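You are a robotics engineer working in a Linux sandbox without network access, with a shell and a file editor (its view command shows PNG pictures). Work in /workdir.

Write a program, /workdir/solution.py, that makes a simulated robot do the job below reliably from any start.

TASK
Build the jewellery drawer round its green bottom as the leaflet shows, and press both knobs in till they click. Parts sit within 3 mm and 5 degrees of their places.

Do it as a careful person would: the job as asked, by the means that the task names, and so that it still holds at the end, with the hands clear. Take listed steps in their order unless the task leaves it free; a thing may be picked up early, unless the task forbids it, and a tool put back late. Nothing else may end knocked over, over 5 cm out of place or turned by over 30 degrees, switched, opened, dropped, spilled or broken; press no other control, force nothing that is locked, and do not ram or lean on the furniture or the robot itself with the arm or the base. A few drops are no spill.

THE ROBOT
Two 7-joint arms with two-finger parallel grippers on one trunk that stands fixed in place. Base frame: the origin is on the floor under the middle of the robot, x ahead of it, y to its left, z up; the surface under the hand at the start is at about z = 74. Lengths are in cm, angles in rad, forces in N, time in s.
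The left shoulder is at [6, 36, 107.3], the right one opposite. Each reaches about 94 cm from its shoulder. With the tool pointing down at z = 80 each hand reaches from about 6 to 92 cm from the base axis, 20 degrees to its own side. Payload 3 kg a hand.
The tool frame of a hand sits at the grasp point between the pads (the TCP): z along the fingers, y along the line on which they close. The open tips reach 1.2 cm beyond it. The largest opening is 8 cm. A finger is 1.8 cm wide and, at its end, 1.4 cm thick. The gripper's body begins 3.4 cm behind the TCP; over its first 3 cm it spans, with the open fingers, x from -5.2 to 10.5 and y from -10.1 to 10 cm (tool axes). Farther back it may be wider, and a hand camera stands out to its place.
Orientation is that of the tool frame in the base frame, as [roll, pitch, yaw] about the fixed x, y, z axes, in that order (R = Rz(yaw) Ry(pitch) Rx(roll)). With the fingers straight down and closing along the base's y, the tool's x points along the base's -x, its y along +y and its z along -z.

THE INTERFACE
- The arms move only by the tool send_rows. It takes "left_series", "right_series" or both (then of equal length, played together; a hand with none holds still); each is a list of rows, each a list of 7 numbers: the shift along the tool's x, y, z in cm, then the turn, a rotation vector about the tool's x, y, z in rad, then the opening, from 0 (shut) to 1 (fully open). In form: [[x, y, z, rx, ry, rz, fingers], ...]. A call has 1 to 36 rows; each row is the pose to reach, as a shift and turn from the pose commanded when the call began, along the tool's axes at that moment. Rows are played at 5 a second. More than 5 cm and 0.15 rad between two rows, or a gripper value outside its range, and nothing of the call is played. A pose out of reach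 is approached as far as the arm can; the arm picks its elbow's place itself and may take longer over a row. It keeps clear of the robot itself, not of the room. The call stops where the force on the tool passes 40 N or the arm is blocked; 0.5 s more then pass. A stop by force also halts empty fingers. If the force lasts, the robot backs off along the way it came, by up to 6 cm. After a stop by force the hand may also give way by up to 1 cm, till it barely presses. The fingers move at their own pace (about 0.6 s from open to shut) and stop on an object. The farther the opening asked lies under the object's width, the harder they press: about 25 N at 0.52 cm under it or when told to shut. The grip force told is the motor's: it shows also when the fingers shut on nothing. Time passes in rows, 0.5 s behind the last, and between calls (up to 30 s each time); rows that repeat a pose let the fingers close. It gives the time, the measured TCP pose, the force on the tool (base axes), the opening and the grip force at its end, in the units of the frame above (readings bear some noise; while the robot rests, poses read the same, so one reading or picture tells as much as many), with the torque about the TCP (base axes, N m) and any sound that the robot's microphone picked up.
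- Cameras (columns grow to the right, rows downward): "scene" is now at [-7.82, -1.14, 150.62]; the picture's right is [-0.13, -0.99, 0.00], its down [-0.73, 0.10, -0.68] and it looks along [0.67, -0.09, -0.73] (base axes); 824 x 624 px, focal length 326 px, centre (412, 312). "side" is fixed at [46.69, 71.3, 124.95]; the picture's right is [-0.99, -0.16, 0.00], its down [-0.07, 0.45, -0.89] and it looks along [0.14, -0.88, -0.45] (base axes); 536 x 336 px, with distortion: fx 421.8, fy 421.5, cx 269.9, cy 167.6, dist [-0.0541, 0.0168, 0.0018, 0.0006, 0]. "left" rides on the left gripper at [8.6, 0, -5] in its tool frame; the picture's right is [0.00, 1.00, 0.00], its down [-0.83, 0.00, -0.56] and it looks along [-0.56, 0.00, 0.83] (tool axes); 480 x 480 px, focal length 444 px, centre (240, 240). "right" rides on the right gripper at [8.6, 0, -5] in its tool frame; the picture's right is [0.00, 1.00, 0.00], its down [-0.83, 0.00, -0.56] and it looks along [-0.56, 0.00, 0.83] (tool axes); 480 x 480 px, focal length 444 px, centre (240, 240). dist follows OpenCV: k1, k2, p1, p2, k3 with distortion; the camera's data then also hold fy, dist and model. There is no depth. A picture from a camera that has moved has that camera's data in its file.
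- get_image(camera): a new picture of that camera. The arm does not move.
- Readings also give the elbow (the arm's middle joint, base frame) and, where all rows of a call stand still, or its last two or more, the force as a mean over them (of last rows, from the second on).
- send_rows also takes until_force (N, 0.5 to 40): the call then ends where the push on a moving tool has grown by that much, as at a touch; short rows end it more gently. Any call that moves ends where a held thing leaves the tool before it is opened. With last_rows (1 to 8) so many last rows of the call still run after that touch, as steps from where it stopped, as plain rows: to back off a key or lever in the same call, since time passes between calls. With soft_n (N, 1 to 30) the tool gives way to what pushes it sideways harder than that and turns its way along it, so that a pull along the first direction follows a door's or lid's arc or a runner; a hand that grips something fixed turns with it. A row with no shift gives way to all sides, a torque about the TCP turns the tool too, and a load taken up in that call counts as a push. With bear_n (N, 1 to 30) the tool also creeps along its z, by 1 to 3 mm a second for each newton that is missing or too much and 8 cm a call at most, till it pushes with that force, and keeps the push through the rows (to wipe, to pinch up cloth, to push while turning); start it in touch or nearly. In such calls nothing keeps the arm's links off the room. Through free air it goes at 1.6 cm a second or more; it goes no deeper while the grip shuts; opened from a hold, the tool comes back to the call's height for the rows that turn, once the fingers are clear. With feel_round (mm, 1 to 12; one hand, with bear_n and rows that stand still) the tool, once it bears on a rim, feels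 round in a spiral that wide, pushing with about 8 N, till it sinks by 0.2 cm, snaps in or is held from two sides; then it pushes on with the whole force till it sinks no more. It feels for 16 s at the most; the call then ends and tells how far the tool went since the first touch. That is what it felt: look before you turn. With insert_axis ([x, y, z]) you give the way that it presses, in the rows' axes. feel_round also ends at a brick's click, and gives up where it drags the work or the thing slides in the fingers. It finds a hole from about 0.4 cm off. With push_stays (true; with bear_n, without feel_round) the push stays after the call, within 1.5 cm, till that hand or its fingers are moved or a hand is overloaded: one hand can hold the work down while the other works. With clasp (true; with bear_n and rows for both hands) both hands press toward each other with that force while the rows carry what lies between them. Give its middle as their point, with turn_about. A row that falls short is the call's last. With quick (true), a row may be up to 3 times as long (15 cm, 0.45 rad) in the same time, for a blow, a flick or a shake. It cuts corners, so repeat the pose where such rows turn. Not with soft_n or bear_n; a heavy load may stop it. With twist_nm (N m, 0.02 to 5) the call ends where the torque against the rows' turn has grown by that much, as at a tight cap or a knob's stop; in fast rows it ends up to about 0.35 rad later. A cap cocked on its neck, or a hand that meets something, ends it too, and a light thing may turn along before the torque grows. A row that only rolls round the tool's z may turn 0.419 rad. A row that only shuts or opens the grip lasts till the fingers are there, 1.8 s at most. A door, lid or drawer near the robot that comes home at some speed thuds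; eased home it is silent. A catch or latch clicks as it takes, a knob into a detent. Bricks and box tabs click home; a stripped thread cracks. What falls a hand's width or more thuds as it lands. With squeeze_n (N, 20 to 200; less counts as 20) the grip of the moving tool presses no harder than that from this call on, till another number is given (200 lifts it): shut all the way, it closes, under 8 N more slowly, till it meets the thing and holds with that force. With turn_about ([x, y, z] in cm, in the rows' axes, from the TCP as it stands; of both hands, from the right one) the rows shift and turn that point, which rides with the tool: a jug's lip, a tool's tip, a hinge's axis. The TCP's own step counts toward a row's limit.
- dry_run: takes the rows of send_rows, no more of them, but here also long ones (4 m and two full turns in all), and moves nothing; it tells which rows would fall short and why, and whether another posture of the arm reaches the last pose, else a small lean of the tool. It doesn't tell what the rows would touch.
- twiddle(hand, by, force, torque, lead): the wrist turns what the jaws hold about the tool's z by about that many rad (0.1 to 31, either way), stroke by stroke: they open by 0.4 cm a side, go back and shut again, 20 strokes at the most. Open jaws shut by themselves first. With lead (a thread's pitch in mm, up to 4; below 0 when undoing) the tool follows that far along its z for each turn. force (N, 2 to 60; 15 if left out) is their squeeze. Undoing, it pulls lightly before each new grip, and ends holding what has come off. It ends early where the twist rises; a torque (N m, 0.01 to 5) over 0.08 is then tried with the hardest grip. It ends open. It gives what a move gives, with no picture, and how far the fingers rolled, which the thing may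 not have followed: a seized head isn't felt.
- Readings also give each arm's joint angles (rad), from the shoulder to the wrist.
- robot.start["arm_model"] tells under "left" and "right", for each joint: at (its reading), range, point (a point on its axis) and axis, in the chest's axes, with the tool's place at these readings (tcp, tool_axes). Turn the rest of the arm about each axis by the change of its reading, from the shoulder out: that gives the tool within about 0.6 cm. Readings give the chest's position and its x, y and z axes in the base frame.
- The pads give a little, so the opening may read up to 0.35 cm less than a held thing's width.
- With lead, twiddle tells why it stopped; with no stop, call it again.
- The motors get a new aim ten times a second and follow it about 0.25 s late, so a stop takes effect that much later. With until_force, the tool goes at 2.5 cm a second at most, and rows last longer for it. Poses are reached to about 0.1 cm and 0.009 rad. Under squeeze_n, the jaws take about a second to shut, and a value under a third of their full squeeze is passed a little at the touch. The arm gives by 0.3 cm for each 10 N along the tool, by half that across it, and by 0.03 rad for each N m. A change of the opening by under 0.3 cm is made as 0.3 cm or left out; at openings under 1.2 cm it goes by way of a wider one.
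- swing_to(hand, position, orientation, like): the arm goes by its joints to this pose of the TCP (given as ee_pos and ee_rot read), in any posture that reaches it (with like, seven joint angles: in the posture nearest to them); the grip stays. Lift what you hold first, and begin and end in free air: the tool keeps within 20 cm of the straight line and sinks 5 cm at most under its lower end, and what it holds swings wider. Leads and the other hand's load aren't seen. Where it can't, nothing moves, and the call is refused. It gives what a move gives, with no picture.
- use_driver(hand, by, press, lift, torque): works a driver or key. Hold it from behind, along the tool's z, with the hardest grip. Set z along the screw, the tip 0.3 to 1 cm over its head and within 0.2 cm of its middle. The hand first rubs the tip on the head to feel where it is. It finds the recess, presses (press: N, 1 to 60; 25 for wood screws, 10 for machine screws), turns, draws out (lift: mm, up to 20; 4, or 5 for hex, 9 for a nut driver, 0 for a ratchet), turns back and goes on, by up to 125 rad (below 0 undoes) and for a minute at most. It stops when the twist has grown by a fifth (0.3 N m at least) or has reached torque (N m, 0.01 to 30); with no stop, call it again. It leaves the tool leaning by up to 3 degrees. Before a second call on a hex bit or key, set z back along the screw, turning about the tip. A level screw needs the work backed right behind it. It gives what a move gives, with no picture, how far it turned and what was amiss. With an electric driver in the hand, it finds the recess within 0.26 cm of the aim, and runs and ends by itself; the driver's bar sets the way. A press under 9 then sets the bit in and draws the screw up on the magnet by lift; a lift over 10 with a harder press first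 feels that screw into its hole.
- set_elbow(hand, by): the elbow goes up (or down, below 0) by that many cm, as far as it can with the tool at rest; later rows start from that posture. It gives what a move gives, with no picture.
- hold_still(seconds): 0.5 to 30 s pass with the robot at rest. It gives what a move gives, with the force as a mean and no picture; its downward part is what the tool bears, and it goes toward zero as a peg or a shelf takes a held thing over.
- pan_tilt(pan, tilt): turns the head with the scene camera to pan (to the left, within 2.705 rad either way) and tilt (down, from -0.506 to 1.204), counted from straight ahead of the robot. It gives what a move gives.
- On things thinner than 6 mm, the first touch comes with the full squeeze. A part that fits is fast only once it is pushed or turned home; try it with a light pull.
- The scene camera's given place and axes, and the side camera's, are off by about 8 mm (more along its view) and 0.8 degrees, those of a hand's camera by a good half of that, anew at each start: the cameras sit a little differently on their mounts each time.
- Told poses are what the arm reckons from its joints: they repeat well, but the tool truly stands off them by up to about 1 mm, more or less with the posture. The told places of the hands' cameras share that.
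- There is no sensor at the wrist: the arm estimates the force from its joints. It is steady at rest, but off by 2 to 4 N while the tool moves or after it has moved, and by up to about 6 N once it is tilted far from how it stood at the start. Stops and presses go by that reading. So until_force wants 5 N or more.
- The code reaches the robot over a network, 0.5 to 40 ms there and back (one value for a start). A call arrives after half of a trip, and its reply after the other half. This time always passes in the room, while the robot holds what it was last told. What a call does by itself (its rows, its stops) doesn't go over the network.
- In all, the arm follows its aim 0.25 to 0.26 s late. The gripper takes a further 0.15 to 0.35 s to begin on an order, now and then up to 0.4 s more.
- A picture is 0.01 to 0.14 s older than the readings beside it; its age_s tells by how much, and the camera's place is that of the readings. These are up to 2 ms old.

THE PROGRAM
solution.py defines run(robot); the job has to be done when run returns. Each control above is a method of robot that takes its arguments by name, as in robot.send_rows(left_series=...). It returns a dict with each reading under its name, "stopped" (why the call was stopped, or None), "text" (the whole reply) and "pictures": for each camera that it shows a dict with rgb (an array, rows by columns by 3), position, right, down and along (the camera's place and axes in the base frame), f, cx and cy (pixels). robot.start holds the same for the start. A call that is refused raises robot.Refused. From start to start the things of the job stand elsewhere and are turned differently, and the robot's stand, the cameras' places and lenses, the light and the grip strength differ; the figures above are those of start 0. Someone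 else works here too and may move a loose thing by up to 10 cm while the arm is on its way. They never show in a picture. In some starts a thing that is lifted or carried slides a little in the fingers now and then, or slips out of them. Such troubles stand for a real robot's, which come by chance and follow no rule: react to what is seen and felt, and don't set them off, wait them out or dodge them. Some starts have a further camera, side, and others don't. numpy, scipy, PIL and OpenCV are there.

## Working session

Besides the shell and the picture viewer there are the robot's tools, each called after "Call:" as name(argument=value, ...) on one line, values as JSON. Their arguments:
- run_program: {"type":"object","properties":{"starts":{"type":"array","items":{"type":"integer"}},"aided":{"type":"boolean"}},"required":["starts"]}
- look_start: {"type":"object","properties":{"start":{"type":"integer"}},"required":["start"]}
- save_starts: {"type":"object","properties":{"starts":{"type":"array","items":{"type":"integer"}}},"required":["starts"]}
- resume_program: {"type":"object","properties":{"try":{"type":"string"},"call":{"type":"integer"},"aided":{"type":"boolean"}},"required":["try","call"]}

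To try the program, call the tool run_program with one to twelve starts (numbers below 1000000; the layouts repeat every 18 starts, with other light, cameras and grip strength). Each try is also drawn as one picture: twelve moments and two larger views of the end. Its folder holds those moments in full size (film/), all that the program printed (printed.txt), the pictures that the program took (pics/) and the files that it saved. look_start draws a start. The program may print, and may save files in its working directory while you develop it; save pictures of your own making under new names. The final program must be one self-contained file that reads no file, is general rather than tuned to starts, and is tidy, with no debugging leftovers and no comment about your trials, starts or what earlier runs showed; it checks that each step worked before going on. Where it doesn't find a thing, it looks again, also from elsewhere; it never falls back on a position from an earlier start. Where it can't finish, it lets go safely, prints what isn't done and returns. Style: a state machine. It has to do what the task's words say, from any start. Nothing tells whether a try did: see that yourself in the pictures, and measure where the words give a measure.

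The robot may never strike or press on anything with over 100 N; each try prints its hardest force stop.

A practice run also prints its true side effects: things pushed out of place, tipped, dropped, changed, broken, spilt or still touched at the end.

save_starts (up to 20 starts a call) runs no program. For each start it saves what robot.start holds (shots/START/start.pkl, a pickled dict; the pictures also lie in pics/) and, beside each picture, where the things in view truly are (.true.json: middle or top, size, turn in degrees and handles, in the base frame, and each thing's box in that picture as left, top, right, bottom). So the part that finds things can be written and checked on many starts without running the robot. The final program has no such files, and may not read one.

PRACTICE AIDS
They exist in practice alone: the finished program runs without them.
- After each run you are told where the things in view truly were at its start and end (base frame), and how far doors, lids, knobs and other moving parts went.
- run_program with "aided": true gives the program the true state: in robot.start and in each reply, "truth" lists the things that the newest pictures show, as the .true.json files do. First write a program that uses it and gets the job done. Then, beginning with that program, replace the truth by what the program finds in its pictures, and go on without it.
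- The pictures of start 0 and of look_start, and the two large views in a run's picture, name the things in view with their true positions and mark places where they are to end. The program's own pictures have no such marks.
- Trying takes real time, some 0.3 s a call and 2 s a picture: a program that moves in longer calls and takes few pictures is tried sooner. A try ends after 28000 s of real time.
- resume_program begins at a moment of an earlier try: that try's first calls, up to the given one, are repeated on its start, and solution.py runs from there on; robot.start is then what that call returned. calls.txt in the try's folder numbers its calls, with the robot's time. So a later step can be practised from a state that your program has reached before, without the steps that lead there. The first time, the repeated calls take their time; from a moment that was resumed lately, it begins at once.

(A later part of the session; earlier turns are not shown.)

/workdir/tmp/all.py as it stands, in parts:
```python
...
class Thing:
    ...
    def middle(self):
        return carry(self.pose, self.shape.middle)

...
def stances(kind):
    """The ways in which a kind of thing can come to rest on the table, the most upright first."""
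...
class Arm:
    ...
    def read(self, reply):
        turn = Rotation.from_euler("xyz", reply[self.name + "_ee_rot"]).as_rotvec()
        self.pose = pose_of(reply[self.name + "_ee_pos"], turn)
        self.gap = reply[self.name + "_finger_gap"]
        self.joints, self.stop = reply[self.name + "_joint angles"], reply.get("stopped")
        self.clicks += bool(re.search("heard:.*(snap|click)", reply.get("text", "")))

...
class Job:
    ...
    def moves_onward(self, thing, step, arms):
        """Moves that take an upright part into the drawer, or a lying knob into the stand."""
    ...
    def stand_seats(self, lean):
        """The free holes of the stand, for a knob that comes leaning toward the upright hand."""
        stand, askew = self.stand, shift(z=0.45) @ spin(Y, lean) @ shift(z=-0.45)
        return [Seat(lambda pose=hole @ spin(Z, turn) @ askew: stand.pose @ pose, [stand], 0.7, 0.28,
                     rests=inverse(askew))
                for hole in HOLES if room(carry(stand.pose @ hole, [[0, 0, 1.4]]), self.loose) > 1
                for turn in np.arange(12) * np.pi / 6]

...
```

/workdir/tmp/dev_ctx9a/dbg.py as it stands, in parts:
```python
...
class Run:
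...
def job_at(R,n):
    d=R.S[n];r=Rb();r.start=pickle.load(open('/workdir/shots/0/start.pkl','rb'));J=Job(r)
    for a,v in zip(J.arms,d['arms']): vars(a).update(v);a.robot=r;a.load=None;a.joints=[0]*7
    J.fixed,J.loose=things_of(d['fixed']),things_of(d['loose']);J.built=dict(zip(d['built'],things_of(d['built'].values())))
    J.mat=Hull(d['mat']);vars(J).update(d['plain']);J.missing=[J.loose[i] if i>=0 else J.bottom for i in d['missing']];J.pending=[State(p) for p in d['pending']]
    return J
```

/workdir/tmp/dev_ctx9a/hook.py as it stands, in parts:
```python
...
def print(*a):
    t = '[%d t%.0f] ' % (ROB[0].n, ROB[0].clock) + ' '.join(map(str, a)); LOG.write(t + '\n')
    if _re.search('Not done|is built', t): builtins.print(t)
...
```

```bash
cd /workdir; for r in runs/027_start90 ; do grep -n "stopped\|reach\|REF\|swing\|  #[0-9]* t[0-9]* r n[0-9]* *p\[ 5[12]\.[0-9]* *-\(49\|50\)" $r/log.txt | grep " r " | cut -c1-220 | head -60; done; cat dev/hook*.py | head -80
```

```text
5:  #4 t7 r n5  p[ 51.99 -49.96 106.01] F[-1.  0. -1.] gap4.99  
27:  #46 t62 r n10  p[ 51.96 -50.05 105.99] F[-1. -0.  1.] gap4.99  
36:  #53 t113 r n10 until=6 p[ 71.13 -25.6   75.74] F[-1.  0. -2.] gap2.99 stopped in row 9: TOUCH 
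46:  #63 t129 r n10 until=6 p[ 69.43 -23.15  75.72] F[-0. -2.  1.] gap2.96 stopped in row 8: TOUCH 
56:  #73 t148 r n10 until=6 p[ 66.75 -10.76  75.86] F[ 1. -0.  1.] gap3.02 stopped in row 9: TOUCH 
66:  #83 t167 r n10 until=6 p[62.6  -9.77 75.73] F[-0. -0.  0.] gap2.96 stopped in row 9: TOUCH 
76:  #93 t184 r n10 until=6 p[ 68.79 -18.25  75.71] F[-3. -1.  4.] gap3.04 stopped in row 9: TOUCH 
86:  #103 t200 r n10 until=6 p[ 72.6  -15.45  75.72] F[-1.  0.  1.] gap2.96 stopped in row 9: TOUCH 
96:  #113 t217 r n10 until=6 p[66.64 -3.76 75.74] F[-0.  0.  0.] gap2.99 stopped in row 9: TOUCH 
106:  #123 t233 r n10 until=6 p[ 63.03 -18.72  75.72] F[ 1. -0. -0.] gap3.02 stopped in row 9: TOUCH 
155:  #162 t273 r n7 until=7 p[ 58.73 -11.95  78.39] F[-1.  1.  1.] gap1.59 stopped in row 6: TOUCH 
174:  #174 t285 r n12  p[ 51.83 -50.06 105.87] F[-1.  1.  1.] gap7.96  
315:  #251 t376 r n6 until=7 p[ 64.86 -21.26  78.62] F[-1. -0.  3.] gap0.96 stopped in row 6: TOUCH 
381:  #290 t418 r n6 until=7 p[ 71.85 -10.81  78.4 ] F[-0.  1.  0.] gap0.96 stopped in row 6: TOUCH 
439:  #331 t463 r n7 until=7 p[ 65.49 -11.41  76.87] F[2. 1. 0.] gap0.55 stopped in row 7: TOUCH 
461:  #343 t476 r n12  p[ 51.93 -49.97 105.98] F[ 0. -0.  0.] gap8.01  
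1597:  #816 t1049 r n9  p[ 52.09 -49.99 106.38] F[-0.  2. -1.] gap4.99  
1610:  #839 t1079 r n10  p[ 52.05 -50.08 106.37] F[0. 2. 0.] gap4.99  
1873:  #1012 t1287 r n23  p[ 52.05 -50.01 106.37] F[ 1. -2.  1.] gap4.99  
1886:  #1035 t1316 r n10  p[ 51.99 -50.01 106.39] F[0. 0. 1.] gap4.99  
2139:  #1198 t1507 r n6  p[ 52.04 -50.05 106.35] F[-0.  0.  0.] gap4.99  
2152:  #1221 t1536 r n10  p[ 52.06 -50.12 106.33] F[-1.  2. -1.] gap4.99  
2315:  #1338 t1677 r n13 until=6 p[ 51.96 -39.47  75.89] F[-2.  2.  2.] gap1.22 stopped in row 13: TOUCH 
2401:  #1395 t1748 r n5 until=7 p[ 62.44 -11.44  79.01] F[-1. -2.  2.] gap1.25 stopped in row 4: TOUCH 
2404:  #1397 t1752 r n26 until=20 p[ 62.39 -11.49  78.64] F[-2. -0.  3.] gap1.27 stopped in row 15: TOUCH heard: snap
2477:  #1446 t1813 r n13 until=6 p[ 54.14 -42.03  75.53] F[-2. -1.  1.] gap1.25 stopped in row 13: TOUCH 
2505:  #1470 t1842 r n13 until=6 p[ 53.94 -38.02  75.26] F[-1.  2.  0.] gap1.27 stopped in row 12: TOUCH 
2533:  #1494 t1870 r n13 until=6 p[ 56.05 -35.96  75.3 ] F[-1. -0.  2.] gap1.27 stopped in row 12: TOUCH 
2561:  #1518 t1899 r n13 until=6 p[ 58.05 -38.09  75.29] F[-1.  2.  2.] gap1.27 stopped in row 12: TOUCH 
2589:  #1542 t1930 r n13 until=6 p[ 58.06 -33.93  75.28] F[-0.  0.  1.] gap1.27 stopped in row 13: TOUCH 
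2617:  #1566 t1958 r n13 until=6 p[ 53.97 -31.98  75.33] F[-1. -2.  1.] gap1.27 stopped in row 13: TOUCH 
2645:  #1590 t1987 r n13 until=6 p[ 49.99 -31.98  75.35] F[0. 2. 1.] gap1.27 stopped in row 12: TOUCH 
2673:  #1614 t2016 r n13 until=6 p[ 50.02 -35.98  75.27] F[-0.  0.  1.] gap1.27 stopped in row 12: TOUCH 
2701:  #1638 t2045 r n13 until=6 p[ 50.03 -40.04  75.29] F[-0.  0.  2.] gap1.25 stopped in row 12: TOUCH 
2729:  #1662 t2079 r n13 until=6 p[ 49.99 -44.06  75.35] F[2. 0. 0.] gap1.27 stopped in row 12: TOUCH 
2757:  #1686 t2110 r n13 until=6 p[ 60.1  -40.02  75.37] F[ 0.  0. -1.] gap1.25 stopped in row 12: TOUCH 
2786:  #1711 t2140 r n13 until=6 p[ 60.07 -44.    75.28] F[-1.  1.  1.] gap1.27 stopped in row 13: TOUCH 
2814:  #1735 t2170 r n13 until=6 p[ 60.04 -32.02  75.36] F[ 1. -1. -1.] gap1.27 stopped in row 13: TOUCH 
2842:  #1759 t2199 r n13 until=6 p[ 63.99 -32.23  75.32] F[-2.  0.  1.] gap1.25 stopped in row 12: TOUCH 
2871:  #1784 t2230 r n13 until=6 p[ 68.04 -30.08  75.28] F[ 0. -0.  1.] gap1.27 stopped in row 12: TOUCH 
2899:  #1808 t2259 r n13 until=6 p[ 70.06 -32.24  75.42] F[0. 1. 1.] gap1.25 stopped in row 13: TOUCH 
2927:  #1832 t2289 r n13 until=6 p[ 73.98 -32.04  75.33] F[0. 1. 1.] gap1.27 stopped in row 13: TOUCH 
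2955:  #1856 t2321 r n13 until=6 p[ 73.94 -35.88  75.28] F[0. 1. 2.] gap1.27 stopped in row 12: TOUCH 
2983:  #1880 t2350 r n13 until=6 p[ 74.   -40.16  75.29] F[1. 2. 1.] gap1.27 stopped in row 12: TOUCH 
3011:  #1904 t2382 r n13 until=6 p[ 74.01 -43.98  75.28] F[-0.  0.  1.] gap1.27 stopped in row 12: TOUCH 
3039:  #1928 t2412 r n13 until=6 p[ 55.85 -30.09  75.34] F[-0. -0.  2.] gap1.27 stopped in row 12: TOUCH 
3067:  #1952 t2447 r n13 until=6 p[ 52.04 -27.94  75.25] F[2. 0. 0.] gap1.27 stopped in row 12: TOUCH 
3095:  #1976 t2476 r n13 until=6 p[ 61.97 -34.06  75.32] F[-1.  0. -1.] gap1.27 stopped in row 12: TOUCH 
3108:  #1988 t2490 r n9  p[ 51.96 -50.11 105.95] F[ 1.  3. -1.] gap8.01  
3109:  #1989 t2491 r n3  p[ 51.98 -50.09 105.94] F[ 1.  3. -1.] gap8.01  

# ---- dev hook
import pickle, base64, time as _time, re as _re, traceback, builtins
np.set_printoptions(precision=3, suppress=True, linewidth=170)
class Logged:
    def __init__(s, r): s.r = r; s.start = r.start; s.Refused = r.Refused; s.n = RESUME['n'] if RESUME else 0; s.truth = {}; s.clock = 0
    def __getattr__(s, name):
        f = getattr(s.r, name)
        def call(**k):
            try: out = f(**k)
            except s.Refused as e: LOG.write('  REFUSED %s %s\n' % (name, e)); raise
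            s.n += 1; s.clock = out.get('clock', s.clock)
            if name == 'get_image': s.truth = out.get('truth') or []
            elif name == 'dry_run':
                if 'short' in out['text']: LOG.write('  #%d dry %s\n' % (s.n, out['text'][:200].replace('\n', ' ')))
            else:
                h = 'left' if 'left_series' in k or k.get('hand') == 'left' else 'right'
                rows = k.get(h + '_series', []); q = out.get(h + '_joint angles', [0] * 7)
                snd = ' '.join(l[:90] for l in out['text'].split('\n') if _re.search('heard|out of reach', l))
                LOG.write('  #%d t%.0f %s n%d %s p%s F%s gap%.2f %s %s%s\n' % (s.n, s.clock, h[0], len(rows), ' '.join('%s=%s' % (a[:5], b) for a, b in k.items() if 'series' not in a),
                    np.round(out.get(h + '_ee_pos', 0), 2), np.round(out.get(h + '_ft_force', 0), 0), out.get(h + '_finger_gap', 0), _re.sub(r' \(\w+ hand\)', '', (out['stopped'] or '').replace('the force on the tool changed by as much as was asked', 'TOUCH').split('; the commanded')[0]), snd, ' FLIP %s' % q if abs(q[2]) > 1.1 else '')); LOG.flush()
            return out
        return call
LOG = open('log.txt', 'w'); ROB = [None]
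def print(*a):
    t = '[%d t%.0f] ' % (ROB[0].n, ROB[0].clock) + ' '.join(map(str, a)); LOG.write(t + '\n')
    if _re.search('Not done|is built', t): builtins.print(t)
_fit = Fit.__init__; FITS = []; STATE = ['']
def _dump_things(ts): return [(t.kind, t.pose, [h.corners for h in t.shape.solids] if t.kind in ('rack', 'hand') else None, t.steady) for t in ts]
def _load_things(ds): return [Thing(k, p, None if c is None else Shape([Hull(h) for h in c]), st) for k, p, c, st in ds]
_view = View.__init__
def _v(s, picture, arm):
    _view(s, picture, arm); s.n = ROB[0].n
    VIEWS[s.n] = dict(tool=s.tool, told=s.told, gap=arm.gap, hand=arm.name, f=s.focal, cx=picture['cx'], cy=picture['cy'], truth=ROB[0].truth, correction=arm.correction, mat=arm.mat, state=STATE[0])
    cv2.imwrite('v%04d.jpg' % s.n, s.rgb[..., ::-1], [cv2.IMWRITE_JPEG_QUALITY, 98, cv2.IMWRITE_JPEG_SAMPLING_FACTOR, cv2.IMWRITE_JPEG_SAMPLING_FACTOR_444])
View.__init__ = _v; VIEWS = {}
def _f(s, things, views, spread, scene=()):
    _fit(s, things, views, spread, scene)
    if STATE[0] in ('survey', 'search'): return
    d = s.step
    LOG.write('  fit%d %s %s sup %.2f/%.2f n %d %s %s\n' % (len(FITS), things[0].kind if len(things) < 2 else len(things), [v.n for v in views][:3], s.support, s.weakest, s.count, d[:3].round(2), d[3:].round(3)))
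    FITS.append(dict(things=_dump_things(things), start=s.start, views=[v.n for v in views], spread=spread, loads=[_dump_things([v.load]) if v.load is not v.fingers else None for v in views],
                     scene=_dump_things([t for t in scene if t not in things]), state=STATE[0]))
Fit.__init__ = _f
def snapshot(J, state):
    return pickle.loads(pickle.dumps(dict(n=ROB[0].n, state=state, fixed=_dump_things(J.fixed), loose=_dump_things(J.loose), built=dict(zip(J.built, _dump_things(J.built.values()))), mat=J.mat.corners,
                missing=[J.loose.index(t) if t in J.loose else -1 for t in J.missing], pending=[p.value for p in J.pending],
                plain={k: v for k, v in vars(J).items() if k in ('site', 'clicked', 'approved', 'proud', 'overviews')},
                arms=[{k: v for k, v in vars(a).items() if k not in ('robot', 'load')} for a in J.arms])))
def restore(robot, d):
    J = Job.__new__(Job); A = Arm.__init__
    Arm.__init__ = lambda s, r, n: None
    J.__init__(robot); Arm.__init__ = A
    for a, v in zip(J.arms, d['arms']): vars(a).update(v); a.robot = robot; a.load = None; a.joints = robot.start[a.name + '_joint angles']
    J.fixed, J.loose = _load_things(d['fixed']), _load_things(d['loose']); J.built = dict(zip(d['built'], _load_things(d['built'].values())))
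    J.mat = Hull(d['mat']); vars(J).update(d['plain']); J.missing = [J.loose[i] if i >= 0 else J.bottom for i in d['missing']]; J.pending = [State(p) for p in d['pending']]
    return J
HOOKS = []
def run(robot):
    robot = ROB[0] = Logged(robot); SN = {}
    J = restore(robot, RESUME) if RESUME else Job(robot)
    def wrap_state(name):
        f = getattr(Job, name)
        def g(s):
            STATE[0] = name; m = J.move
            LOG.write('== %s #%d %s\n' % (name, robot.n, (m.thing.kind, m.arm.name, m.seat.step and m.seat.step.name, 'lean %.2f' % np.arccos(-m.grip.on(m.thing)[2, 2].clip(-1, 1)), 'width %.1f open %.1f' % (m.grip.width, m.grip.opening), '' if m.grip.square else 'skew') if name == 'pick' else ''))
            if name in ('plan', 'search', 'check') and not J.holder:
                SN[robot.n] = snapshot(J, name)
                if STOP and name == 'plan' and J.step and J.step.name == STOP: return State.DONE
            try:
                for h in HOOKS:
                    r = h(J, name)
                    if r: return r
                return f(s)
            except Trouble: raise
            except Exception: print(traceback.format_exc()); raise
        setattr(Job, name, g)
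    for st in State:
        if st is not State.DONE: wrap_state(st.value)
    try: J.run(State(RESUME['state']) if RESUME else State.SURVEY)
```

```bash
cd /workdir; grep -v "^  fit" runs/027_start90/log.txt | sed -n '/#343 /,/#681 /p' | grep "  #[0-9]* t[0-9]* r .* 8[34]\.[0-9]* *\]" | cut -c1-90 | awk '{print $1,$7,$8}' | tr '\n' ';' | cut -c1-2500; echo; grep -n "REFUSED\|out of reach" runs/027_start90/log.txt | head -5 | cut -c1-200
```

```text
#429 -40.41 83.84];#462 -38.46 83.59];#481 83.87] F[0.;#497 -43.6 83.56];#514 83.87] F[;#529 -47.41 84.35];#532 83.48] F[-0.;#534 83.01] F[-0.;#540 83. ];#543 83.87] F[;#568 -38.79 83.92];#583 -38.12 84.62];#586 -17.69 83.72];#588 -17.69 83.25];#589 -17.69 83.23];#590 -17.73 83.22];#601 -17.95 83.9;#607 -32.58 84.03];#633 -11.47 83.93];#639 -40.95 84.98];#651 -41. 83.08];#669 -11.12 84.13];#675 -29.3 84.12];
```

```bash
cd /workdir; grep -v "^  fit" runs/027_start90/log.txt | sed -n '/#543 /,/#660 /p' | cut -c1-140
```

```text
  #543 t722 r n1  p[60.07 -5.2  83.87] F[ 0. -0. -4.] gap6.19  
  #544 t723 r n7  p[ 62.15 -11.38  94.55] F[2. 0. 1.] gap7.98  
  #546 t726 r n8  p[ 69.99 -13.26  94.17] F[ 0. -0. -1.] gap7.98  
  FLAW front roll: off [-0.06 -0.02  0.  ] turned 0.002 support 0.58 free 0.66 rise 0.25 proud None
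== plan #547 
== pick #548 ('pillow', 'right', None, 'lean 0.70', 'width 4.9 open 6.3', '')
  #549 t732 r n24  p[ 87.15 -40.21  85.13] F[1. 1. 2.] gap7.98  
  #551 t734 r n8  p[ 90.95 -39.02  80.7 ] F[1. 2. 2.] gap6.24  
  #553 t735 r n3  p[ 91.57 -38.96  79.92] F[1. 2. 1.] gap6.24  
  #554 t736 r n2  p[ 91.47 -39.04  79.97] F[2. 2. 1.] gap6.24  
  #555 t739 r n9 until=8 p[ 92.91 -38.84  78.29] F[2. 1. 2.] gap6.24  
  #556 t741 r n6 squee=25 p[ 92.89 -38.84  78.24] F[2. 1. 1.] gap4.94  
  #558 t743 r n4  p[ 92.92 -38.89  79.5 ] F[ 1.  2. -2.] gap4.94  
== set_down #558 
  #560 t744 r n4  p[ 92.91 -38.85  85.23] F[1. 1. 0.] gap4.94  
  #561 t748 r n13  p[ 75.97 -38.76  85.2 ] F[-1. -4. -2.] gap4.94  
  #562 t749 r n7  p[ 75.99 -38.75  80.4 ] F[ 1. -0.  0.] gap4.94  
  #563 t752 r n13 until=6 p[ 76.05 -38.76  78.26] F[ 1. -2.  5.] gap4.94  
== let_go #563 
  #564 t755 r n6  p[ 76.02 -38.76  78.01] F[ 2. -2.  0.] gap5.93  
  #565 t756 r n5  p[ 76.01 -38.85  80.73] F[ 1. -2. -1.] gap5.93  
  #568 t757 r n3  p[ 75.99 -38.79  83.92] F[ 2. -3. -1.] gap5.93  
  #569 t760 r n13  p[ 76.21 -34.5   90.3 ] F[-1.  1.  0.] gap8.01  
  #571 t763 r n8  p[ 74.63 -40.82  90.4 ] F[-0.  2.  0.] gap8.01  
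== plan #572 
== pick #573 ('pillow', 'right', 'pillow', 'lean 0.00', 'width 2.6 open 4.0', '')
  #574 t766 r n11  p[ 76.2  -38.16  86.65] F[-2. -0. -2.] gap8.01  
  #576 t768 r n8  p[ 76.28 -38.13  80.81] F[0. 0. 2.] gap4.00  
  #578 t769 r n3  p[ 76.3  -38.11  79.88] F[ 1. -2.  2.] gap4.00  
  #579 t771 r n9 until=8 p[ 76.31 -38.09  77.66] F[1. 1. 3.] gap4.00  
  #580 t774 r n6 squee=25 p[ 76.31 -38.1   77.68] F[0. 1. 3.] gap2.55  
  #582 t775 r n4  p[ 76.24 -38.09  78.87] F[-0.  1. -0.] gap2.55  
== approach #582 
  #583 t776 r n4  p[ 76.28 -38.12  84.62] F[-0. -1. -2.] gap2.55  
  #584 t779 r n11  p[ 63.11 -17.73  87.87] F[-0.  1. -1.] gap2.55  
== align #585 
  #586 t782 r n8  p[ 63.06 -17.69  83.72] F[ 0.  2. -1.] gap2.55  
  #588 t784 r n2  p[ 63.09 -17.69  83.25] F[ 0.  1. -1.] gap2.55  
  #589 t785 r n2  p[ 63.08 -17.69  83.23] F[ 1.  1. -1.] gap2.55  
  #590 t786 r n2  p[ 63.07 -17.73  83.22] F[ 0.  1. -1.] gap2.55  
== lower #590 
  #591 t788 r n6 until=7 p[ 63.07 -17.76  82.47] F[ 1. -0.  0.] gap2.55  
  #592 t789 r n6 until=7 p[ 62.86 -17.97  81.65] F[-1. -1.  1.] gap2.55  
  #593 t791 r n6 until=7 p[ 62.82 -17.98  80.9 ] F[-0. -0.  0.] gap2.55  
  #594 t793 r n6 until=7 p[ 62.8  -18.04  80.02] F[-1. -2.  2.] gap2.55  
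  #595 t794 r n6 until=7 p[ 62.9  -17.89  79.26] F[ 0. -0.  2.] gap2.55  
== let_go #596 
  #597 t797 r n6  p[ 62.9  -17.88  79.26] F[ 1. -0.  2.] gap3.12  
  #598 t798 r n5  p[ 62.85 -17.86  81.77] F[-1.  1. -1.] gap3.15  
== check #598 
  #601 t799 r n2  p[ 62.85 -17.95  83.9 ] F[ 1. -1.  1.] gap3.15  
  #602 t801 r n9  p[ 68.21 -12.87  94.66] F[-0. -2. -0.] gap7.98  
  #604 t804 r n12  p[ 63.62 -12.76  94.81] F[-1. -2. -0.] gap7.98  
  FLAW pillow: off [-0.1   0.02 -0.  ] turned -0.001 support 0.52 free 0.54 rise -0.13 proud None
== plan #605 
== pick #606 ('cover', 'right', 'front cover', 'lean 0.45', 'width 6.6 open 8.0', '')
  #607 t808 r n14  p[ 55.28 -32.58  84.03] F[ 1. -1.  0.] gap7.98  
  #609 t811 r n8  p[ 53.5  -30.92  78.85] F[-0. -3.  2.] gap7.98  
  #611 t812 r n3  p[ 53.17 -30.6   77.86] F[-0. -5.  1.] gap7.98  
  #612 t814 r n9 until=8 p[ 52.49 -29.89  75.95] F[-1. -5. -1.] gap7.98  
  #613 t816 r n6 squee=60 p[ 52.49 -29.89  75.95] F[-1. -5. -1.] gap6.50  
  #615 t818 r n4  p[ 52.49 -29.85  77.1 ] F[-0. -3. -2.] gap6.50  
== approach #615 
  #616 t819 r n4  p[ 52.47 -29.95  82.92] F[ 1. -3.  0.] gap6.50  
  #617 t822 r n10  p[ 63.14 -11.55  86.09] F[-0.  0. -0.] gap6.50  
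== align #618 
  #619 t825 r n8  p[ 63.08 -11.48  82.01] F[-2. -1.  2.] gap6.50  
  #621 t826 r n2  p[ 63.09 -11.47  81.52] F[-1. -2.  2.] gap6.50  
  #622 t827 r n2  p[ 63.09 -11.46  81.52] F[-1. -2.  1.] gap6.50  
  #623 t828 r n2  p[ 63.08 -11.57  81.5 ] F[-1. -3.  1.] gap6.50  
  #624 t828 r n2  p[ 63.06 -11.54  81.51] F[-1. -2. -0.] gap6.50  
== lower #624 
  #625 t830 r n6 until=7 p[ 63.03 -11.49  80.63] F[-0. -2.  2.] gap6.50  
  #626 t832 r n6 until=7 p[ 62.84 -11.56  79.75] F[0. 0. 0.] gap6.50  
  #627 t834 r n6 until=7 p[ 62.87 -11.52  78.89] F[-2.  0.  1.] gap6.50  
== let_go #628 
  #629 t836 r n6  p[ 62.87 -11.52  78.9 ] F[-2.  0.  1.] gap7.10  
  #630 t837 r n5  p[ 62.88 -11.53  81.4 ] F[-2. -0. -2.] gap7.10  
== check #630 
  #633 t838 r n2  p[ 62.94 -11.47  83.93] F[-1. -0.  1.] gap7.10  
  #634 t840 r n7  p[ 68.31 -12.82  94.63] F[ 1. -2.  0.] gap7.98  
  #636 t843 r n12  p[ 63.66 -12.63  94.8 ] F[0. 0. 1.] gap7.98  
  FLAW front cover: off [-0.04  0.01 -0.  ] turned 0.002 support 0.85 free 0.84 rise 0.01 proud None
== plan #637 
== pick #638 ('cover', 'right', 'back cover', 'lean 0.00', 'width 6.6 open 8.0', '')
  #639 t846 r n10  p[ 57.49 -40.95  84.98] F[ 1. -0. -0.] gap7.98  
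  #641 t848 r n8  p[ 57.42 -41.03  79.17] F[ 1. -1. -0.] gap7.98  
  #643 t850 r n3  p[ 57.44 -40.99  78.18] F[ 1. -0.  1.] gap7.98  
  #644 t851 r n2  p[ 57.41 -40.98  78.18] F[ 1. -0.  0.] gap7.98  
  #645 t852 r n2  p[ 57.41 -40.99  78.19] F[ 1.  0. -1.] gap7.98  
  #646 t852 r n2  p[ 57.27 -40.98  78.19] F[ 1. -1. -0.] gap7.98  
  #647 t855 r n9 until=8 p[ 57.21 -41.04  76.02] F[ 1. -2.  2.] gap7.98  
  #648 t857 r n6 squee=60 p[ 57.26 -41.05  76.03] F[ 1. -1.  0.] gap6.50  
  #650 t858 r n4  p[ 57.25 -40.97  77.18] F[-1. -2. -2.] gap6.50  
== approach #650 
  #651 t860 r n4  p[ 57.28 -41.    83.08] F[-1.  3. -2.] gap6.50  
  #652 t863 r n13  p[ 68.23 -11.08  86.39] F[ 1.  0. -0.] gap6.50  
== align #653 
  #654 t866 r n8  p[ 68.26 -11.15  82.26] F[-0.  1.  0.] gap6.50  
  #656 t867 r n2  p[ 68.25 -11.11  81.8 ] F[-1.  1.  0.] gap6.50  
  #657 t868 r n2  p[ 68.34 -11.15  81.75] F[-1.  0. -1.] gap6.50  
  #658 t869 r n2  p[ 68.35 -11.14  81.74] F[-1.  0. -0.] gap6.50  
  #659 t870 r n2  p[ 68.34 -11.15  81.74] F[-0.  0. -1.] gap6.50  
  #660 t871 r n2  p[ 68.35 -11.01  81.73] F[-0. -0. -0.] gap6.50  
```

```bash
cd /workdir; export OMP_NUM_THREADS=1 OPENBLAS_NUM_THREADS=1; cat > tmp/q90b.py <<'E'
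exec(open('/workdir/dev/dbg.py').read())
R=Run('027_start90')
print([k for k in R.S if k>1300])
for n in [k for k in R.S if k>1400][:6]:
    J=job_at(R,n)
    for t in J.loose:
        if t.kind=='knob':
            print(n,t.middle.round(1),t.pose[2,:3].round(2),t.upright,t.steady,len(list(J.moves_onward(t,J.step,J.arms))),len(J.stand_seats(0.1)))
print([(t.kind,t.middle.round(1)) for t in J.loose+J.fixed])
print([s[2].round(2) for s in stances('knob')])
E
python3 tmp/q90b.py; sed -n 2430,2470p runs/027_start90/log.txt | cut -c1-150
```

```text
[1347, 1353, 1374, 1399, 1406, 1430, 1455, 1479, 1503, 1527, 1551, 1575, 1599, 1623, 1647, 1671, 1695, 1720, 1744, 1768, 1793, 1817, 1841, 1865, 1889, 1913, 1937, 1961, 1985]
1406 [ 62.7 -42.2  74.7] [-1.    0.   -0.02] False True 16 24
1430 [ 57.9 -42.1  74.7] [-1.    0.   -0.02] False True 16 24
1455 [ 53.8 -42.   74.7] [-1.    0.   -0.02] False True 16 24
1479 [ 53.7 -38.   74.7] [-1.   -0.   -0.02] False True 24 24
1503 [ 55.7 -36.   74.7] [-1.    0.   -0.02] False True 16 24
1527 [ 57.8 -38.1  74.7] [-1.    0.   -0.02] False True 16 24
[('pull', array([49.6,  4. , 76.1])), ('pull', array([46.8, -4.2, 76.1])), ('knob', array([ 57.8, -38.1,  74.7])), ('rack', array([ 51.3, -11.9,  74.8])), ('rack', array([60.8, 12.6, 74.6])), ('rack', array([73.3, 11.4, 74.6])), ('leaflet', array([99.5, -9.9, 87.2])), ('stand', array([ 67. , -40.9,  74.6]))]
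[array([-1.  ,  0.  , -0.02, 74.69]), array([-0.  ,  0.  , -1.  , 75.87])]
== pick #1407 ('knob', 'right', None, 'lean 0.00', 'width 1.3 open 2.7', '')
  #1408 t1765 r n16  p[ 63.07 -42.33  84.49] F[ 0. -1. -0.] gap8.01  
  fit1115 knob [1409] sup 0.83/0.80 n 116 [-0.01 -0.02 -0.03] [0.    0.    0.006]
  fit1116 knob [1409] sup 0.83/0.80 n 116 [-0.   -0.03 -0.04] [0.    0.    0.006]
  #1410 t1768 r n8  p[ 62.96 -42.37  78.72] F[-2.  1. -1.] gap2.73  
  fit1117 knob [1409, 1411] sup 0.78/0.75 n 234 [-0.01  0.01 -0.01] [0. 0. 0.]
  #1412 t1769 r n3  p[ 62.95 -42.34  77.74] F[2. 0. 1.] gap2.73  
  #1413 t1771 r n9 until=8 p[ 62.94 -42.39  75.46] F[-1.  0.  0.] gap2.73  
  #1414 t1773 r n6 squee=60 p[ 62.94 -42.39  75.46] F[-1. -0.  0.] gap1.25  
  fit1118 knob [1415] sup 0.74/0.39 n 83 [-0.03  0.05  0.03] [-0. -0.  0.]
  fit1119 knob [1415] sup 0.75/0.45 n 93 [-0.03  0.03  0.05] [0.001 0.002 0.   ]
  fit1120 knob [1415] sup 0.75/0.44 n 92 [-0.02  0.01  0.01] [0.001 0.001 0.   ]
  #1416 t1775 r n4  p[ 63.   -42.33  76.68] F[-0. -1. -2.] gap1.25  
== set_down #1416 
  fit1121 knob [1417] sup 0.72/0.43 n 93 [-0.   -0.01  0.02] [ 0.     0.001 -0.   ]
  #1418 t1776 r n4  p[ 62.98 -42.3   82.45] F[-0. -1. -0.] gap1.25  
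  #1419 t1778 r n5  p[ 58.24 -42.03  82.52] F[ 1.  2. -0.] gap1.25  
  #1420 t1779 r n7  p[ 58.22 -42.07  77.66] F[2. 1. 2.] gap1.25  
  #1421 t1783 r n13 until=6 p[ 58.21 -42.07  75.43] F[-0.  0.  5.] gap1.25  
== let_go #1421 
  #1422 t1785 r n6  p[ 58.2  -42.08  75.43] F[1. 0. 1.] gap2.26  
  #1423 t1788 r n10  p[ 58.16 -42.08  80.77] F[-2. -0. -1.] gap2.26  
  #1426 t1789 r n3  p[ 58.2  -42.03  83.96] F[-1.  1. -2.] gap2.26  
  #1427 t1791 r n7  p[ 61.14 -42.16  87.07] F[ 1. -3. -1.] gap7.96  
  #1429 t1793 r n8  p[ 55.76 -41.04  87.5 ] F[ 0.  1. -1.] gap7.96  
  fit1122 knob [1428, 1430] sup 0.81/0.73 n 209 [ 0.34 -0.08  0.01] [ 0.     0.    -0.005]
  fit1123 knob [1428, 1430] sup 0.83/0.75 n 210 [ 0.36 -0.09 -0.01] [ 0.     0.    -0.003]
== plan #1430 
== pick #1431 ('knob', 'right', None, 'lean 0.00', 'width 1.3 open 2.7', '')
  #1432 t1796 r n7  p[ 58.26 -42.06  84.53] F[ 1. -0.  2.] gap7.96  
  fit1124 knob [1433] sup 0.82/0.78 n 116 [ 0.01  0.01 -0.02] [-0.     0.     0.002]
  fit1125 knob [1433] sup 0.83/0.78 n 116 [ 0.02  0.01 -0.03] [-0.     0.     0.002]
  #1434 t1798 r n8  p[ 58.19 -42.12  78.73] F[-0.  2.  1.] gap2.70  
  fit1126 knob [1433, 1435] sup 0.78/0.73 n 233 [-0.   -0.01 -0.02] [-0.     0.    -0.001]
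  #1436 t1799 r n3  p[ 58.23 -42.11  77.75] F[-0.  1. -0.] gap2.70  
  #1437 t1800 r n2  p[ 58.1  -42.09  77.78] F[ 0.  1. -0.] gap2.70  
  #1438 t1802 r n9 until=8 p[ 58.17 -42.1   75.55] F[1. 0. 0.] gap2.70  
  #1439 t1804 r n6 squee=60 p[ 58.17 -42.1   75.55] F[1. 0. 0.] gap1.25  
  fit1127 knob [1440] sup 0.74/0.45 n 88 [-0.06  0.01  0.03] [-0.     0.001  0.   ]
  fit1128 knob [1440] sup 0.75/0.46 n 90 [-0.12  0.    0.09] [ 0.     0.032 -0.   ]
  fit1129 knob [1440] sup 0.77/0.47 n 87 [-0.07  0.    0.05] [0.    0.009 0.   ]
```

```bash
cd /workdir; sed -n '/== pick #20[0-9]/,/== pick #30[0-9]/p' runs/027_start88/log.txt | grep -v "^  fit[0-9]* end \[[0-9]*\] " | cut -c1-150 | head -190
```

```text
== pick #201 ('end', 'right', 'end', 'lean 0.00', 'width 1.0 open 2.4', '')
  #202 t274 r n12  p[41.18 -7.01 87.76] F[ 3. -2.  0.] gap8.00  
  #204 t277 r n8  p[41.08 -7.06 81.95] F[ 1.  0. -0.] gap2.37  
  fit326 end [203, 205] sup 0.78/0.78 n 304 [-0.   -0.04 -0.02] [-0.    -0.    -0.001]
  #206 t278 r n3  p[41.06 -7.06 80.96] F[ 2. -0. -2.] gap2.37  
  #207 t280 r n9 until=8 p[41.12 -7.07 78.82] F[ 1. -0.  1.] gap2.37  
  #208 t282 r n6 squee=60 p[41.11 -7.05 78.7 ] F[ 2. -1.  2.] gap0.97  
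  #210 t284 r n4  p[41.12 -7.12 79.95] F[ 3. -1. -2.] gap0.97  
== approach #210 
  #211 t285 r n4  p[41.09 -7.11 85.24] F[ 1. -1. -2.] gap0.97  
  #212 t288 r n11  p[ 67.17 -11.33  88.4 ] F[ 1. -1. -1.] gap0.95  
[213 t288] the end has moved 0.83 cm in the fingers
  fit369 4 [213] sup 0.75/0.70 n 304 [ 0.03  0.   -0.11] [ 0.    -0.     0.001]
== align #213 
  #214 t291 r n7  p[ 67.22 -11.21  84.93] F[2. 0. 1.] gap0.95  
  fit408 4 [213, 215] sup 0.62/0.47 n 615 [-0.03  0.02 -0.12] [ 0.    -0.    -0.001]
  #216 t292 r n2  p[ 67.2  -11.25  84.39] F[ 2. -1. -1.] gap0.95  
  #217 t293 r n2  p[ 67.2  -11.25  84.37] F[ 1.  1. -0.] gap0.95  
  #218 t294 r n2  p[ 67.2  -11.25  84.37] F[ 1.  1. -0.] gap0.95  
  #219 t296 r n2  p[ 67.18 -11.22  84.45] F[ 1. -1.  0.] gap0.95  
  #220 t296 r n2  p[ 67.2  -11.26  84.38] F[ 1. -0. -1.] gap0.95  
== lower #220 
  #221 t298 r n6 until=7 p[ 67.21 -11.25  83.58] F[ 1. -1.  2.] gap0.95  
  #223 t300 r n6 until=7 p[ 67.28 -11.29  82.86] F[ 0. -4.  3.] gap0.96  
  #225 t302 r n6 until=7 p[ 67.21 -11.29  82.6 ] F[ 2. -2.  0.] gap0.95 stopped in row 5: TOUCH 
[226 t302] the end has moved 0.27 cm in the fingers
== back_out #226 
[226 t302] the end is caught 3.39 cm over its seat
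  #227 t304 r n6  p[ 67.19 -11.26  84.84] F[ 0. -1. -3.] gap0.95  
== align #227 
  #228 t305 r n3  p[ 67.21 -11.18  85.05] F[-0. -2. -2.] gap0.95  
  fit443 4 [213, 229] sup 0.68/0.55 n 522 [ 0.04 -0.05 -0.07] [ 0. -0. -0.]
  #230 t306 r n2  p[ 67.33 -11.24  84.59] F[ 1. -1.  0.] gap0.95  
  #231 t307 r n2  p[ 67.33 -11.25  84.58] F[ 1. -1.  0.] gap0.95  
  #232 t308 r n2  p[ 67.28 -11.36  84.58] F[-0.  0. -0.] gap0.95  
  #233 t309 r n2  p[ 67.28 -11.36  84.58] F[-0.  0. -0.] gap0.95  
  #234 t310 r n2  p[ 67.2  -11.23  84.55] F[ 2. -1.  0.] gap0.95  
== lower #234 
  #235 t312 r n6 until=7 p[ 67.29 -11.34  83.78] F[ 0. -1.  2.] gap0.95  
  #237 t314 r n6 until=7 p[ 67.33 -11.29  82.97] F[-0. -0.  0.] gap0.95  
  #239 t316 r n6 until=7 p[ 67.3  -11.35  82.25] F[ 0. -2.  2.] gap0.96  
[240 t316] the end has moved 0.95 cm in the fingers
== back_out #240 
[240 t316] the end is caught 3.35 cm over its seat
  #241 t318 r n6  p[ 67.26 -11.36  84.41] F[ 1. -0. -1.] gap0.95  
== align #241 
  #242 t319 r n4  p[ 67.28 -11.2   84.78] F[ 1. -1. -1.] gap0.95  
  fit493 4 [213, 243] sup 0.63/0.47 n 566 [ 0.01 -0.01 -0.07] [ 0.    -0.     0.003]
  #244 t320 r n2  p[ 67.26 -11.2   84.29] F[ 0. -1.  0.] gap0.95  
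  #245 t321 r n2  p[ 67.35 -11.16  84.26] F[ 1. -1. -1.] gap0.95  
  #246 t322 r n2  p[ 67.36 -11.16  84.27] F[ 1. -1. -1.] gap0.95  
  #247 t323 r n2  p[ 67.36 -11.16  84.27] F[ 1. -1. -1.] gap0.95  
  #248 t324 r n2  p[ 67.24 -11.13  84.25] F[ 1. -1. -1.] gap0.95  
== lower #248 
  #249 t326 r n6 until=7 p[ 67.36 -11.13  83.42] F[0. 1. 0.] gap0.95  
  #251 t328 r n6 until=7 p[ 67.32 -11.19  82.7 ] F[ 2. -1.  2.] gap0.96  
  #253 t329 r n6 until=7 p[ 67.31 -11.19  81.86] F[ 1. -3.  3.] gap0.96  
[254 t329] the end has moved 0.60 cm in the fingers
== back_out #254 
[254 t329] the end is caught 2.98 cm over its seat
  #255 t332 r n7  p[ 67.28 -11.15  84.46] F[ 0. -1. -1.] gap0.96  
== align #255 
  #256 t333 r n4  p[ 67.31 -10.97  84.69] F[ 1. -1. -1.] gap0.96  
  fit513 4 [213, 257] sup 0.60/0.43 n 539 [-0.   -0.02 -0.06] [ 0.    -0.    -0.001]
  #258 t334 r n2  p[ 67.32 -10.97  84.25] F[ 1. -2. -1.] gap0.96  
== lower #258 
  #259 t336 r n6 until=7 p[ 67.34 -10.97  83.45] F[-0. -1.  1.] gap0.96  
  #261 t338 r n6 until=7 p[ 67.26 -10.93  82.6 ] F[ 1. -1.  0.] gap0.96  
  #263 t340 r n6 until=7 p[ 67.27 -11.07  81.87] F[ 1. -3.  4.] gap0.97  
[264 t340] the end has moved 0.70 cm in the fingers
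== back_out #264 
[264 t340] the end is caught 3.00 cm over its seat
  #265 t342 r n7  p[ 67.28 -10.98  84.44] F[-0. -1. -3.] gap0.96  
== align #265 
  #266 t343 r n4  p[ 67.38 -11.12  84.75] F[ 1. -1. -2.] gap0.96  
  fit548 4 [213, 267] sup 0.59/0.41 n 534 [-0.02  0.02 -0.08] [ 0.    -0.    -0.001]
  #268 t344 r n2  p[ 67.4  -11.08  84.2 ] F[2. 0. 1.] gap0.96  
== lower #268 
  #269 t346 r n6 until=7 p[ 67.36 -11.1   83.4 ] F[ 2. -3.  0.] gap0.96  
  #271 t348 r n6 until=7 p[ 67.39 -11.06  82.5 ] F[ 0. -0.  1.] gap0.96  
  #273 t350 r n6 until=7 p[ 67.39 -11.1   81.73] F[ 0. -1.  0.] gap0.96  
  #275 t351 r n6 until=7 p[ 67.39 -11.01  80.93] F[ 2. -1. -0.] gap0.96  
  #277 t353 r n6 until=7 p[ 67.39 -11.11  80.09] F[ 1. -1.  1.] gap0.96  
  #279 t355 r n6 until=7 p[ 67.41 -10.96  79.48] F[ 1. -0.  6.] gap0.97  
  #281 t357 r n6 until=7 p[ 67.39 -10.98  78.94] F[ 1. -3.  1.] gap0.96 stopped in row 5: TOUCH 
[282 t357] the end has moved 1.25 cm in the fingers
== back_out #282 
[282 t357] the end is caught 0.50 cm over its seat
  #283 t360 r n13  p[ 67.31 -11.08  84.14] F[ 2. -2. -3.] gap0.96  
== align #283 
  #284 t362 r n4  p[ 67.24 -10.97  84.36] F[ 0. -0. -1.] gap0.96  
[285 t362] the end has moved 0.76 cm in the fingers
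  fit670 4 [213, 285] sup 0.67/0.56 n 467 [ 0.05 -0.06 -0.02] [-0.    -0.     0.002]
  #286 t364 r n3  p[ 67.17 -11.25  84.06] F[ 1. -2.  0.] gap0.96  
  #287 t364 r n2  p[ 67.2  -11.16  84.03] F[ 2. -1.  0.] gap0.96  
  #288 t365 r n2  p[ 67.27 -11.17  84.13] F[-0. -1. -1.] gap0.96  
  #289 t366 r n2  p[ 67.21 -11.16  84.1 ] F[ 1. -1. -1.] gap0.96  
  #290 t367 r n2  p[ 67.21 -11.16  84.09] F[ 1. -1. -1.] gap0.96  
== lower #290 
  #291 t369 r n6 until=7 p[ 67.24 -11.11  83.23] F[ 1. -1.  0.] gap0.96  
  #293 t371 r n6 until=7 p[ 67.24 -11.1   82.36] F[ 0. -2.  0.] gap0.96  
  #295 t373 r n6 until=7 p[ 67.24 -11.17  81.58] F[ 2.  1. -0.] gap0.96  
  #297 t374 r n6 until=7 p[ 67.25 -11.11  80.77] F[ 0. -2.  1.] gap0.96  
  #299 t376 r n6 until=7 p[ 67.27 -11.12  79.92] F[ 2. -1.  1.] gap0.96  
  #301 t378 r n6 until=7 p[ 67.21 -11.08  79.18] F[ 2. -1.  2.] gap0.96  
  #303 t380 r n6 until=7 p[ 67.26 -11.11  78.88] F[ 1. -3.  1.] gap0.96 stopped in row 5: TOUCH 
  #305 t382 r n13 until=14 p[ 67.26 -11.14  78.88] F[ 1. -1.  1.] gap0.96 stopped in row 9: TOUCH 
== let_go #305 
  #306 t384 r n6  p[ 67.16 -11.13  78.88] F[ 1. -0.  0.] gap1.46  
  #307 t386 r n5  p[ 67.15 -11.15  81.34] F[-0. -1. -1.] gap1.46  
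== check #307 
  #310 t387 r n2  p[ 67.12 -11.16  83.79] F[-0. -2.  0.] gap1.46  
  #311 t389 r n6  p[61.04 -7.96 94.43] F[ 0. -1. -0.] gap7.98  
  #313 t391 r n8  p[ 63.19 -15.58  94.07] F[ 1. -0.  0.] gap7.98  
  fit693 5 [312, 314] sup 0.61/0.52 n 2665 [-0.05  0.1  -0.05] [-0.    -0.     0.004]
  fit694 face [312, 314] sup 0.66/0.61 n 707 [-0.01  0.01 -0.01] [ 0.    -0.     0.001]
  fit695 left side [312, 314] sup 0.68/0.62 n 458 [-0.02  0.08  0.  ] [ 0.    -0.     0.011]
  fit696 right side [312, 314] sup 0.49/0.43 n 413 [-0.03  0.    0.01] [ 0.    -0.    -0.001]
  fit697 end [312, 314] sup 0.81/0.75 n 450 [0.01 0.1  0.  ] [-0.     0.     0.005]
  fit698 end [312, 314] sup 0.82/0.71 n 448 [-0.04 -0.01  0.01] [-0.     0.016 -0.001]
  fit699 end [312, 314] sup 0.76/0.74 n 554 [ 0.01 -0.    0.01] [-0.001 -0.004  0.   ]
  fit700 end [312, 314] sup 0.76/0.70 n 552 [ 0. -0.  0.] [-0. -0.  0.]
  fit701 end [312, 314] sup 0.76/0.72 n 552 [-0. -0.  0.] [-0. -0.  0.]
  FLAW end: off [-0.1 -0.   0. ] turned 0.005 support 0.81 free 0.76 rise 0.06 proud None
== plan #314 
== pick #315 ('long divider', 'right', 'long divider', 'lean 0.00', 'width 0.6 open 2.0', '')
  #316 t395 r n12  p[50.55 17.42 85.71] F[ 1. -1.  1.] gap7.98  
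  fit702 long divider [317] sup 0.63/0.57 n 148 [-0.14 -0.04 -0.06] [-0.    -0.     0.002]
  fit703 long divider [317] sup 0.62/0.57 n 148 [-0.14 -0.04 -0.06] [-0.    -0.     0.002]
  #318 t397 r n8  p[50.48 17.3  79.98] F[ 1. -2. -0.] gap2.02  
  fit704 long divider [317, 319] sup 0.56/0.50 n 282 [ 0.03 -0.01 -0.06] [-0.     0.     0.002]
  #320 t398 r n3  p[50.51 17.33 78.94] F[ 0. -1.  1.] gap2.02  
  #321 t399 r n2  p[50.63 17.42 78.93] F[-0. -2. -1.] gap2.02  
  #322 t401 r n9 until=8 p[50.67 17.4  76.77] F[ 1. -1.  1.] gap2.02  
  #323 t404 r n6 squee=60 p[50.68 17.4  76.76] F[ 1. -1.  1.] gap0.52  
  fit705 long divider [324] sup 0.72/0.68 n 61 [-0.01 -0.   -0.08] [0.001 0.    0.001]
  fit706 long divider [324] sup 0.73/0.50 n 62 [-0.01 -0.06 -0.03] [0. 0. 0.]
  fit707 long divider [324] sup 0.72/0.50 n 62 [-0.   -0.02  0.01] [-0.  0.  0.]
  #325 t405 r n4  p[50.6  17.42 77.94] F[ 1. -1. -1.] gap0.52  
== approach #325 
  #326 t406 r n4  p[50.64 17.38 83.72] F[ 2. -1. -2.] gap0.52  
  #327 t409 r n13  p[ 60.85 -11.11  86.9 ] F[0. 0. 1.] gap0.52  
  fit708 long divider [328] sup 0.75/0.53 n 86 [ 0.03 -0.01 -0.01] [ 0.001 -0.001  0.001]
  fit709 5 [328] sup 0.67/0.61 n 926 [ 0.    0.02 -0.08] [-0.    -0.    -0.003]
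== align #328 
  #329 t412 r n8  p[ 60.87 -11.13  82.78] F[ 1. -1. -0.] gap0.52  
  fit710 long divider [330] sup 0.72/0.53 n 87 [ 0.02 -0.   -0.  ] [ 0.    -0.001  0.001]
  fit711 5 [328, 330] sup 0.66/0.59 n 1580 [-0.01 -0.   -0.09] [-0. -0. -0.]
  #331 t413 r n2  p[ 60.88 -11.11  82.36] F[ 2. -2.  0.] gap0.52  
  #332 t414 r n2  p[ 60.88 -11.12  82.34] F[ 2. -2.  0.] gap0.52  
  #333 t415 r n2  p[ 60.83 -11.14  82.32] F[ 2. -0.  1.] gap0.52  
== lower #333 
  #334 t417 r n8 until=7 p[ 60.85 -10.8   81.38] F[ 2. -1.  1.] gap0.52  
  fit712 long divider [335] sup 0.70/0.53 n 87 [ 0.03 -0.02 -0.01] [ 0.001 -0.001  0.001]
  #336 t419 r n7 until=7 p[ 60.82 -10.98  80.36] F[2. 0. 0.] gap0.52  
  fit713 long divider [337] sup 0.69/0.54 n 87 [ 0.02 -0.01 -0.  ] [ 0.    -0.001  0.001]
  #338 t421 r n7 until=7 p[ 60.86 -11.04  79.48] F[ 1. -2.  0.] gap0.52  
  fit714 long divider [339] sup 0.70/0.53 n 86 [ 0.03 -0.    0.  ] [ 0.    -0.001  0.001]
  #340 t423 r n7 until=7 p[ 60.83 -11.04  78.49] F[ 0. -1.  0.] gap0.52  
  fit715 long divider [341] sup 0.72/0.53 n 86 [ 0.04 -0.01 -0.01] [ 0.001 -0.001  0.001]
  #342 t425 r n7 until=7 p[ 60.89 -11.06  77.57] F[ 2. -1. -2.] gap0.52  
  fit716 long divider [343] sup 0.72/0.55 n 87 [ 0. -0. -0.] [ 0.    -0.001  0.   ]
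  #344 t427 r n7 until=7 p[ 60.8  -11.05  76.98] F[1. 0. 0.] gap0.52 stopped in row 6: TOUCH 
  fit717 long divider [345] sup 0.66/0.52 n 87 [ 0.02 -0.02 -0.02] [ 0.001 -0.     0.001]
  fit718 long divider [345] sup 0.66/0.52 n 84 [ 0.01 -0.07  0.01] [-0.    -0.     0.001]
  fit719 long divider [345] sup 0.65/0.52 n 87 [ 0.01 -0.1   0.  ] [-0.008  0.     0.001]
  fit720 long divider [345] sup 0.10/0.03 n 26 [-0.  0.  0.] [-0.005  0.    -0.   ]
  fit721 long divider [345] sup 0.13/0.03 n 29 [-0.  0.  0.] [ 0.001 -0.    -0.   ]
  fit722 long divider [345] sup 0.10/0.03 n 49 [-0.  0. -0.] [ 0.001 -0.    -0.   ]
  fit723 long divider [345] sup 0.21/0.05 n 67 [ 0.   -0.01  0.01] [-0.022  0.001 -0.   ]
  fit724 long divider [345] sup 0.19/0.05 n 66 [-0.    0.01 -0.02] [ 0.038 -0.002 -0.   ]
  fit725 long divider [345] sup 0.68/0.51 n 66 [ 0.02 -0.06  0.01] [-0.079  0.005  0.002]
  fit726 long divider [345] sup 0.59/0.14 n 88 [ 0.02 -0.    0.01] [-0.014  0.     0.001]
  fit727 long divider [345] sup 0.59/0.18 n 88 [ 0.02  0.05 -0.01] [ 0.059 -0.004 -0.   ]
  fit728 long divider [345] sup 0.49/0.24 n 90 [ 0.01  0.04 -0.02] [ 0.057 -0.005 -0.001]
  fit729 long divider [345] sup 0.35/0.10 n 97 [-0.01  0.03 -0.05] [ 0.061 -0.006 -0.002]
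  fit730 long divider [345] sup 0.36/0.05 n 79 [-0.   -0.04 -0.02] [-0.026  0.002  0.   ]
  fit731 long divider [345] sup 0.35/0.05 n 77 [-0.    0.02 -0.03] [ 0.045 -0.002  0.   ]
  fit732 long divider [345] sup 0.57/0.05 n 31 [-0.02  0.01 -0.01] [ 0.02  -0.001 -0.002]
== let_go #345 
  #346 t429 r n6  p[ 60.8  -11.05  76.98] F[1. 0. 1.] gap1.12  
  #347 t431 r n7  p[ 60.85 -11.06  80.56] F[ 1. -0. -3.] gap1.12  
== check #347 
  #350 t432 r n3  p[ 60.82 -11.09  83.77] F[-2. -1. -0.] gap1.12  
  #351 t434 r n7  p[61.16 -7.74 94.49] F[-0. -1. -1.] gap8.00  
  #353 t436 r n8  p[ 63.26 -15.37  94.03] F[ 0. -2.  0.] gap8.00  
  fit733 6 [352, 354] sup 0.59/0.49 n 3024 [ 0.04 -0.01 -0.04] [-0. -0. -0.]
  fit734 face [352, 354] sup 0.66/0.59 n 706 [-0.01  0.02 -0.03] [ 0. -0.  0.]
  fit735 left side [352, 354] sup 0.67/0.61 n 427 [-0.01  0.16 -0.02] [-0.    -0.     0.016]
  fit736 right side [352, 354] sup 0.57/0.53 n 405 [-0.09 -0.16 -0.04] [ 0.    -0.    -0.022]
```

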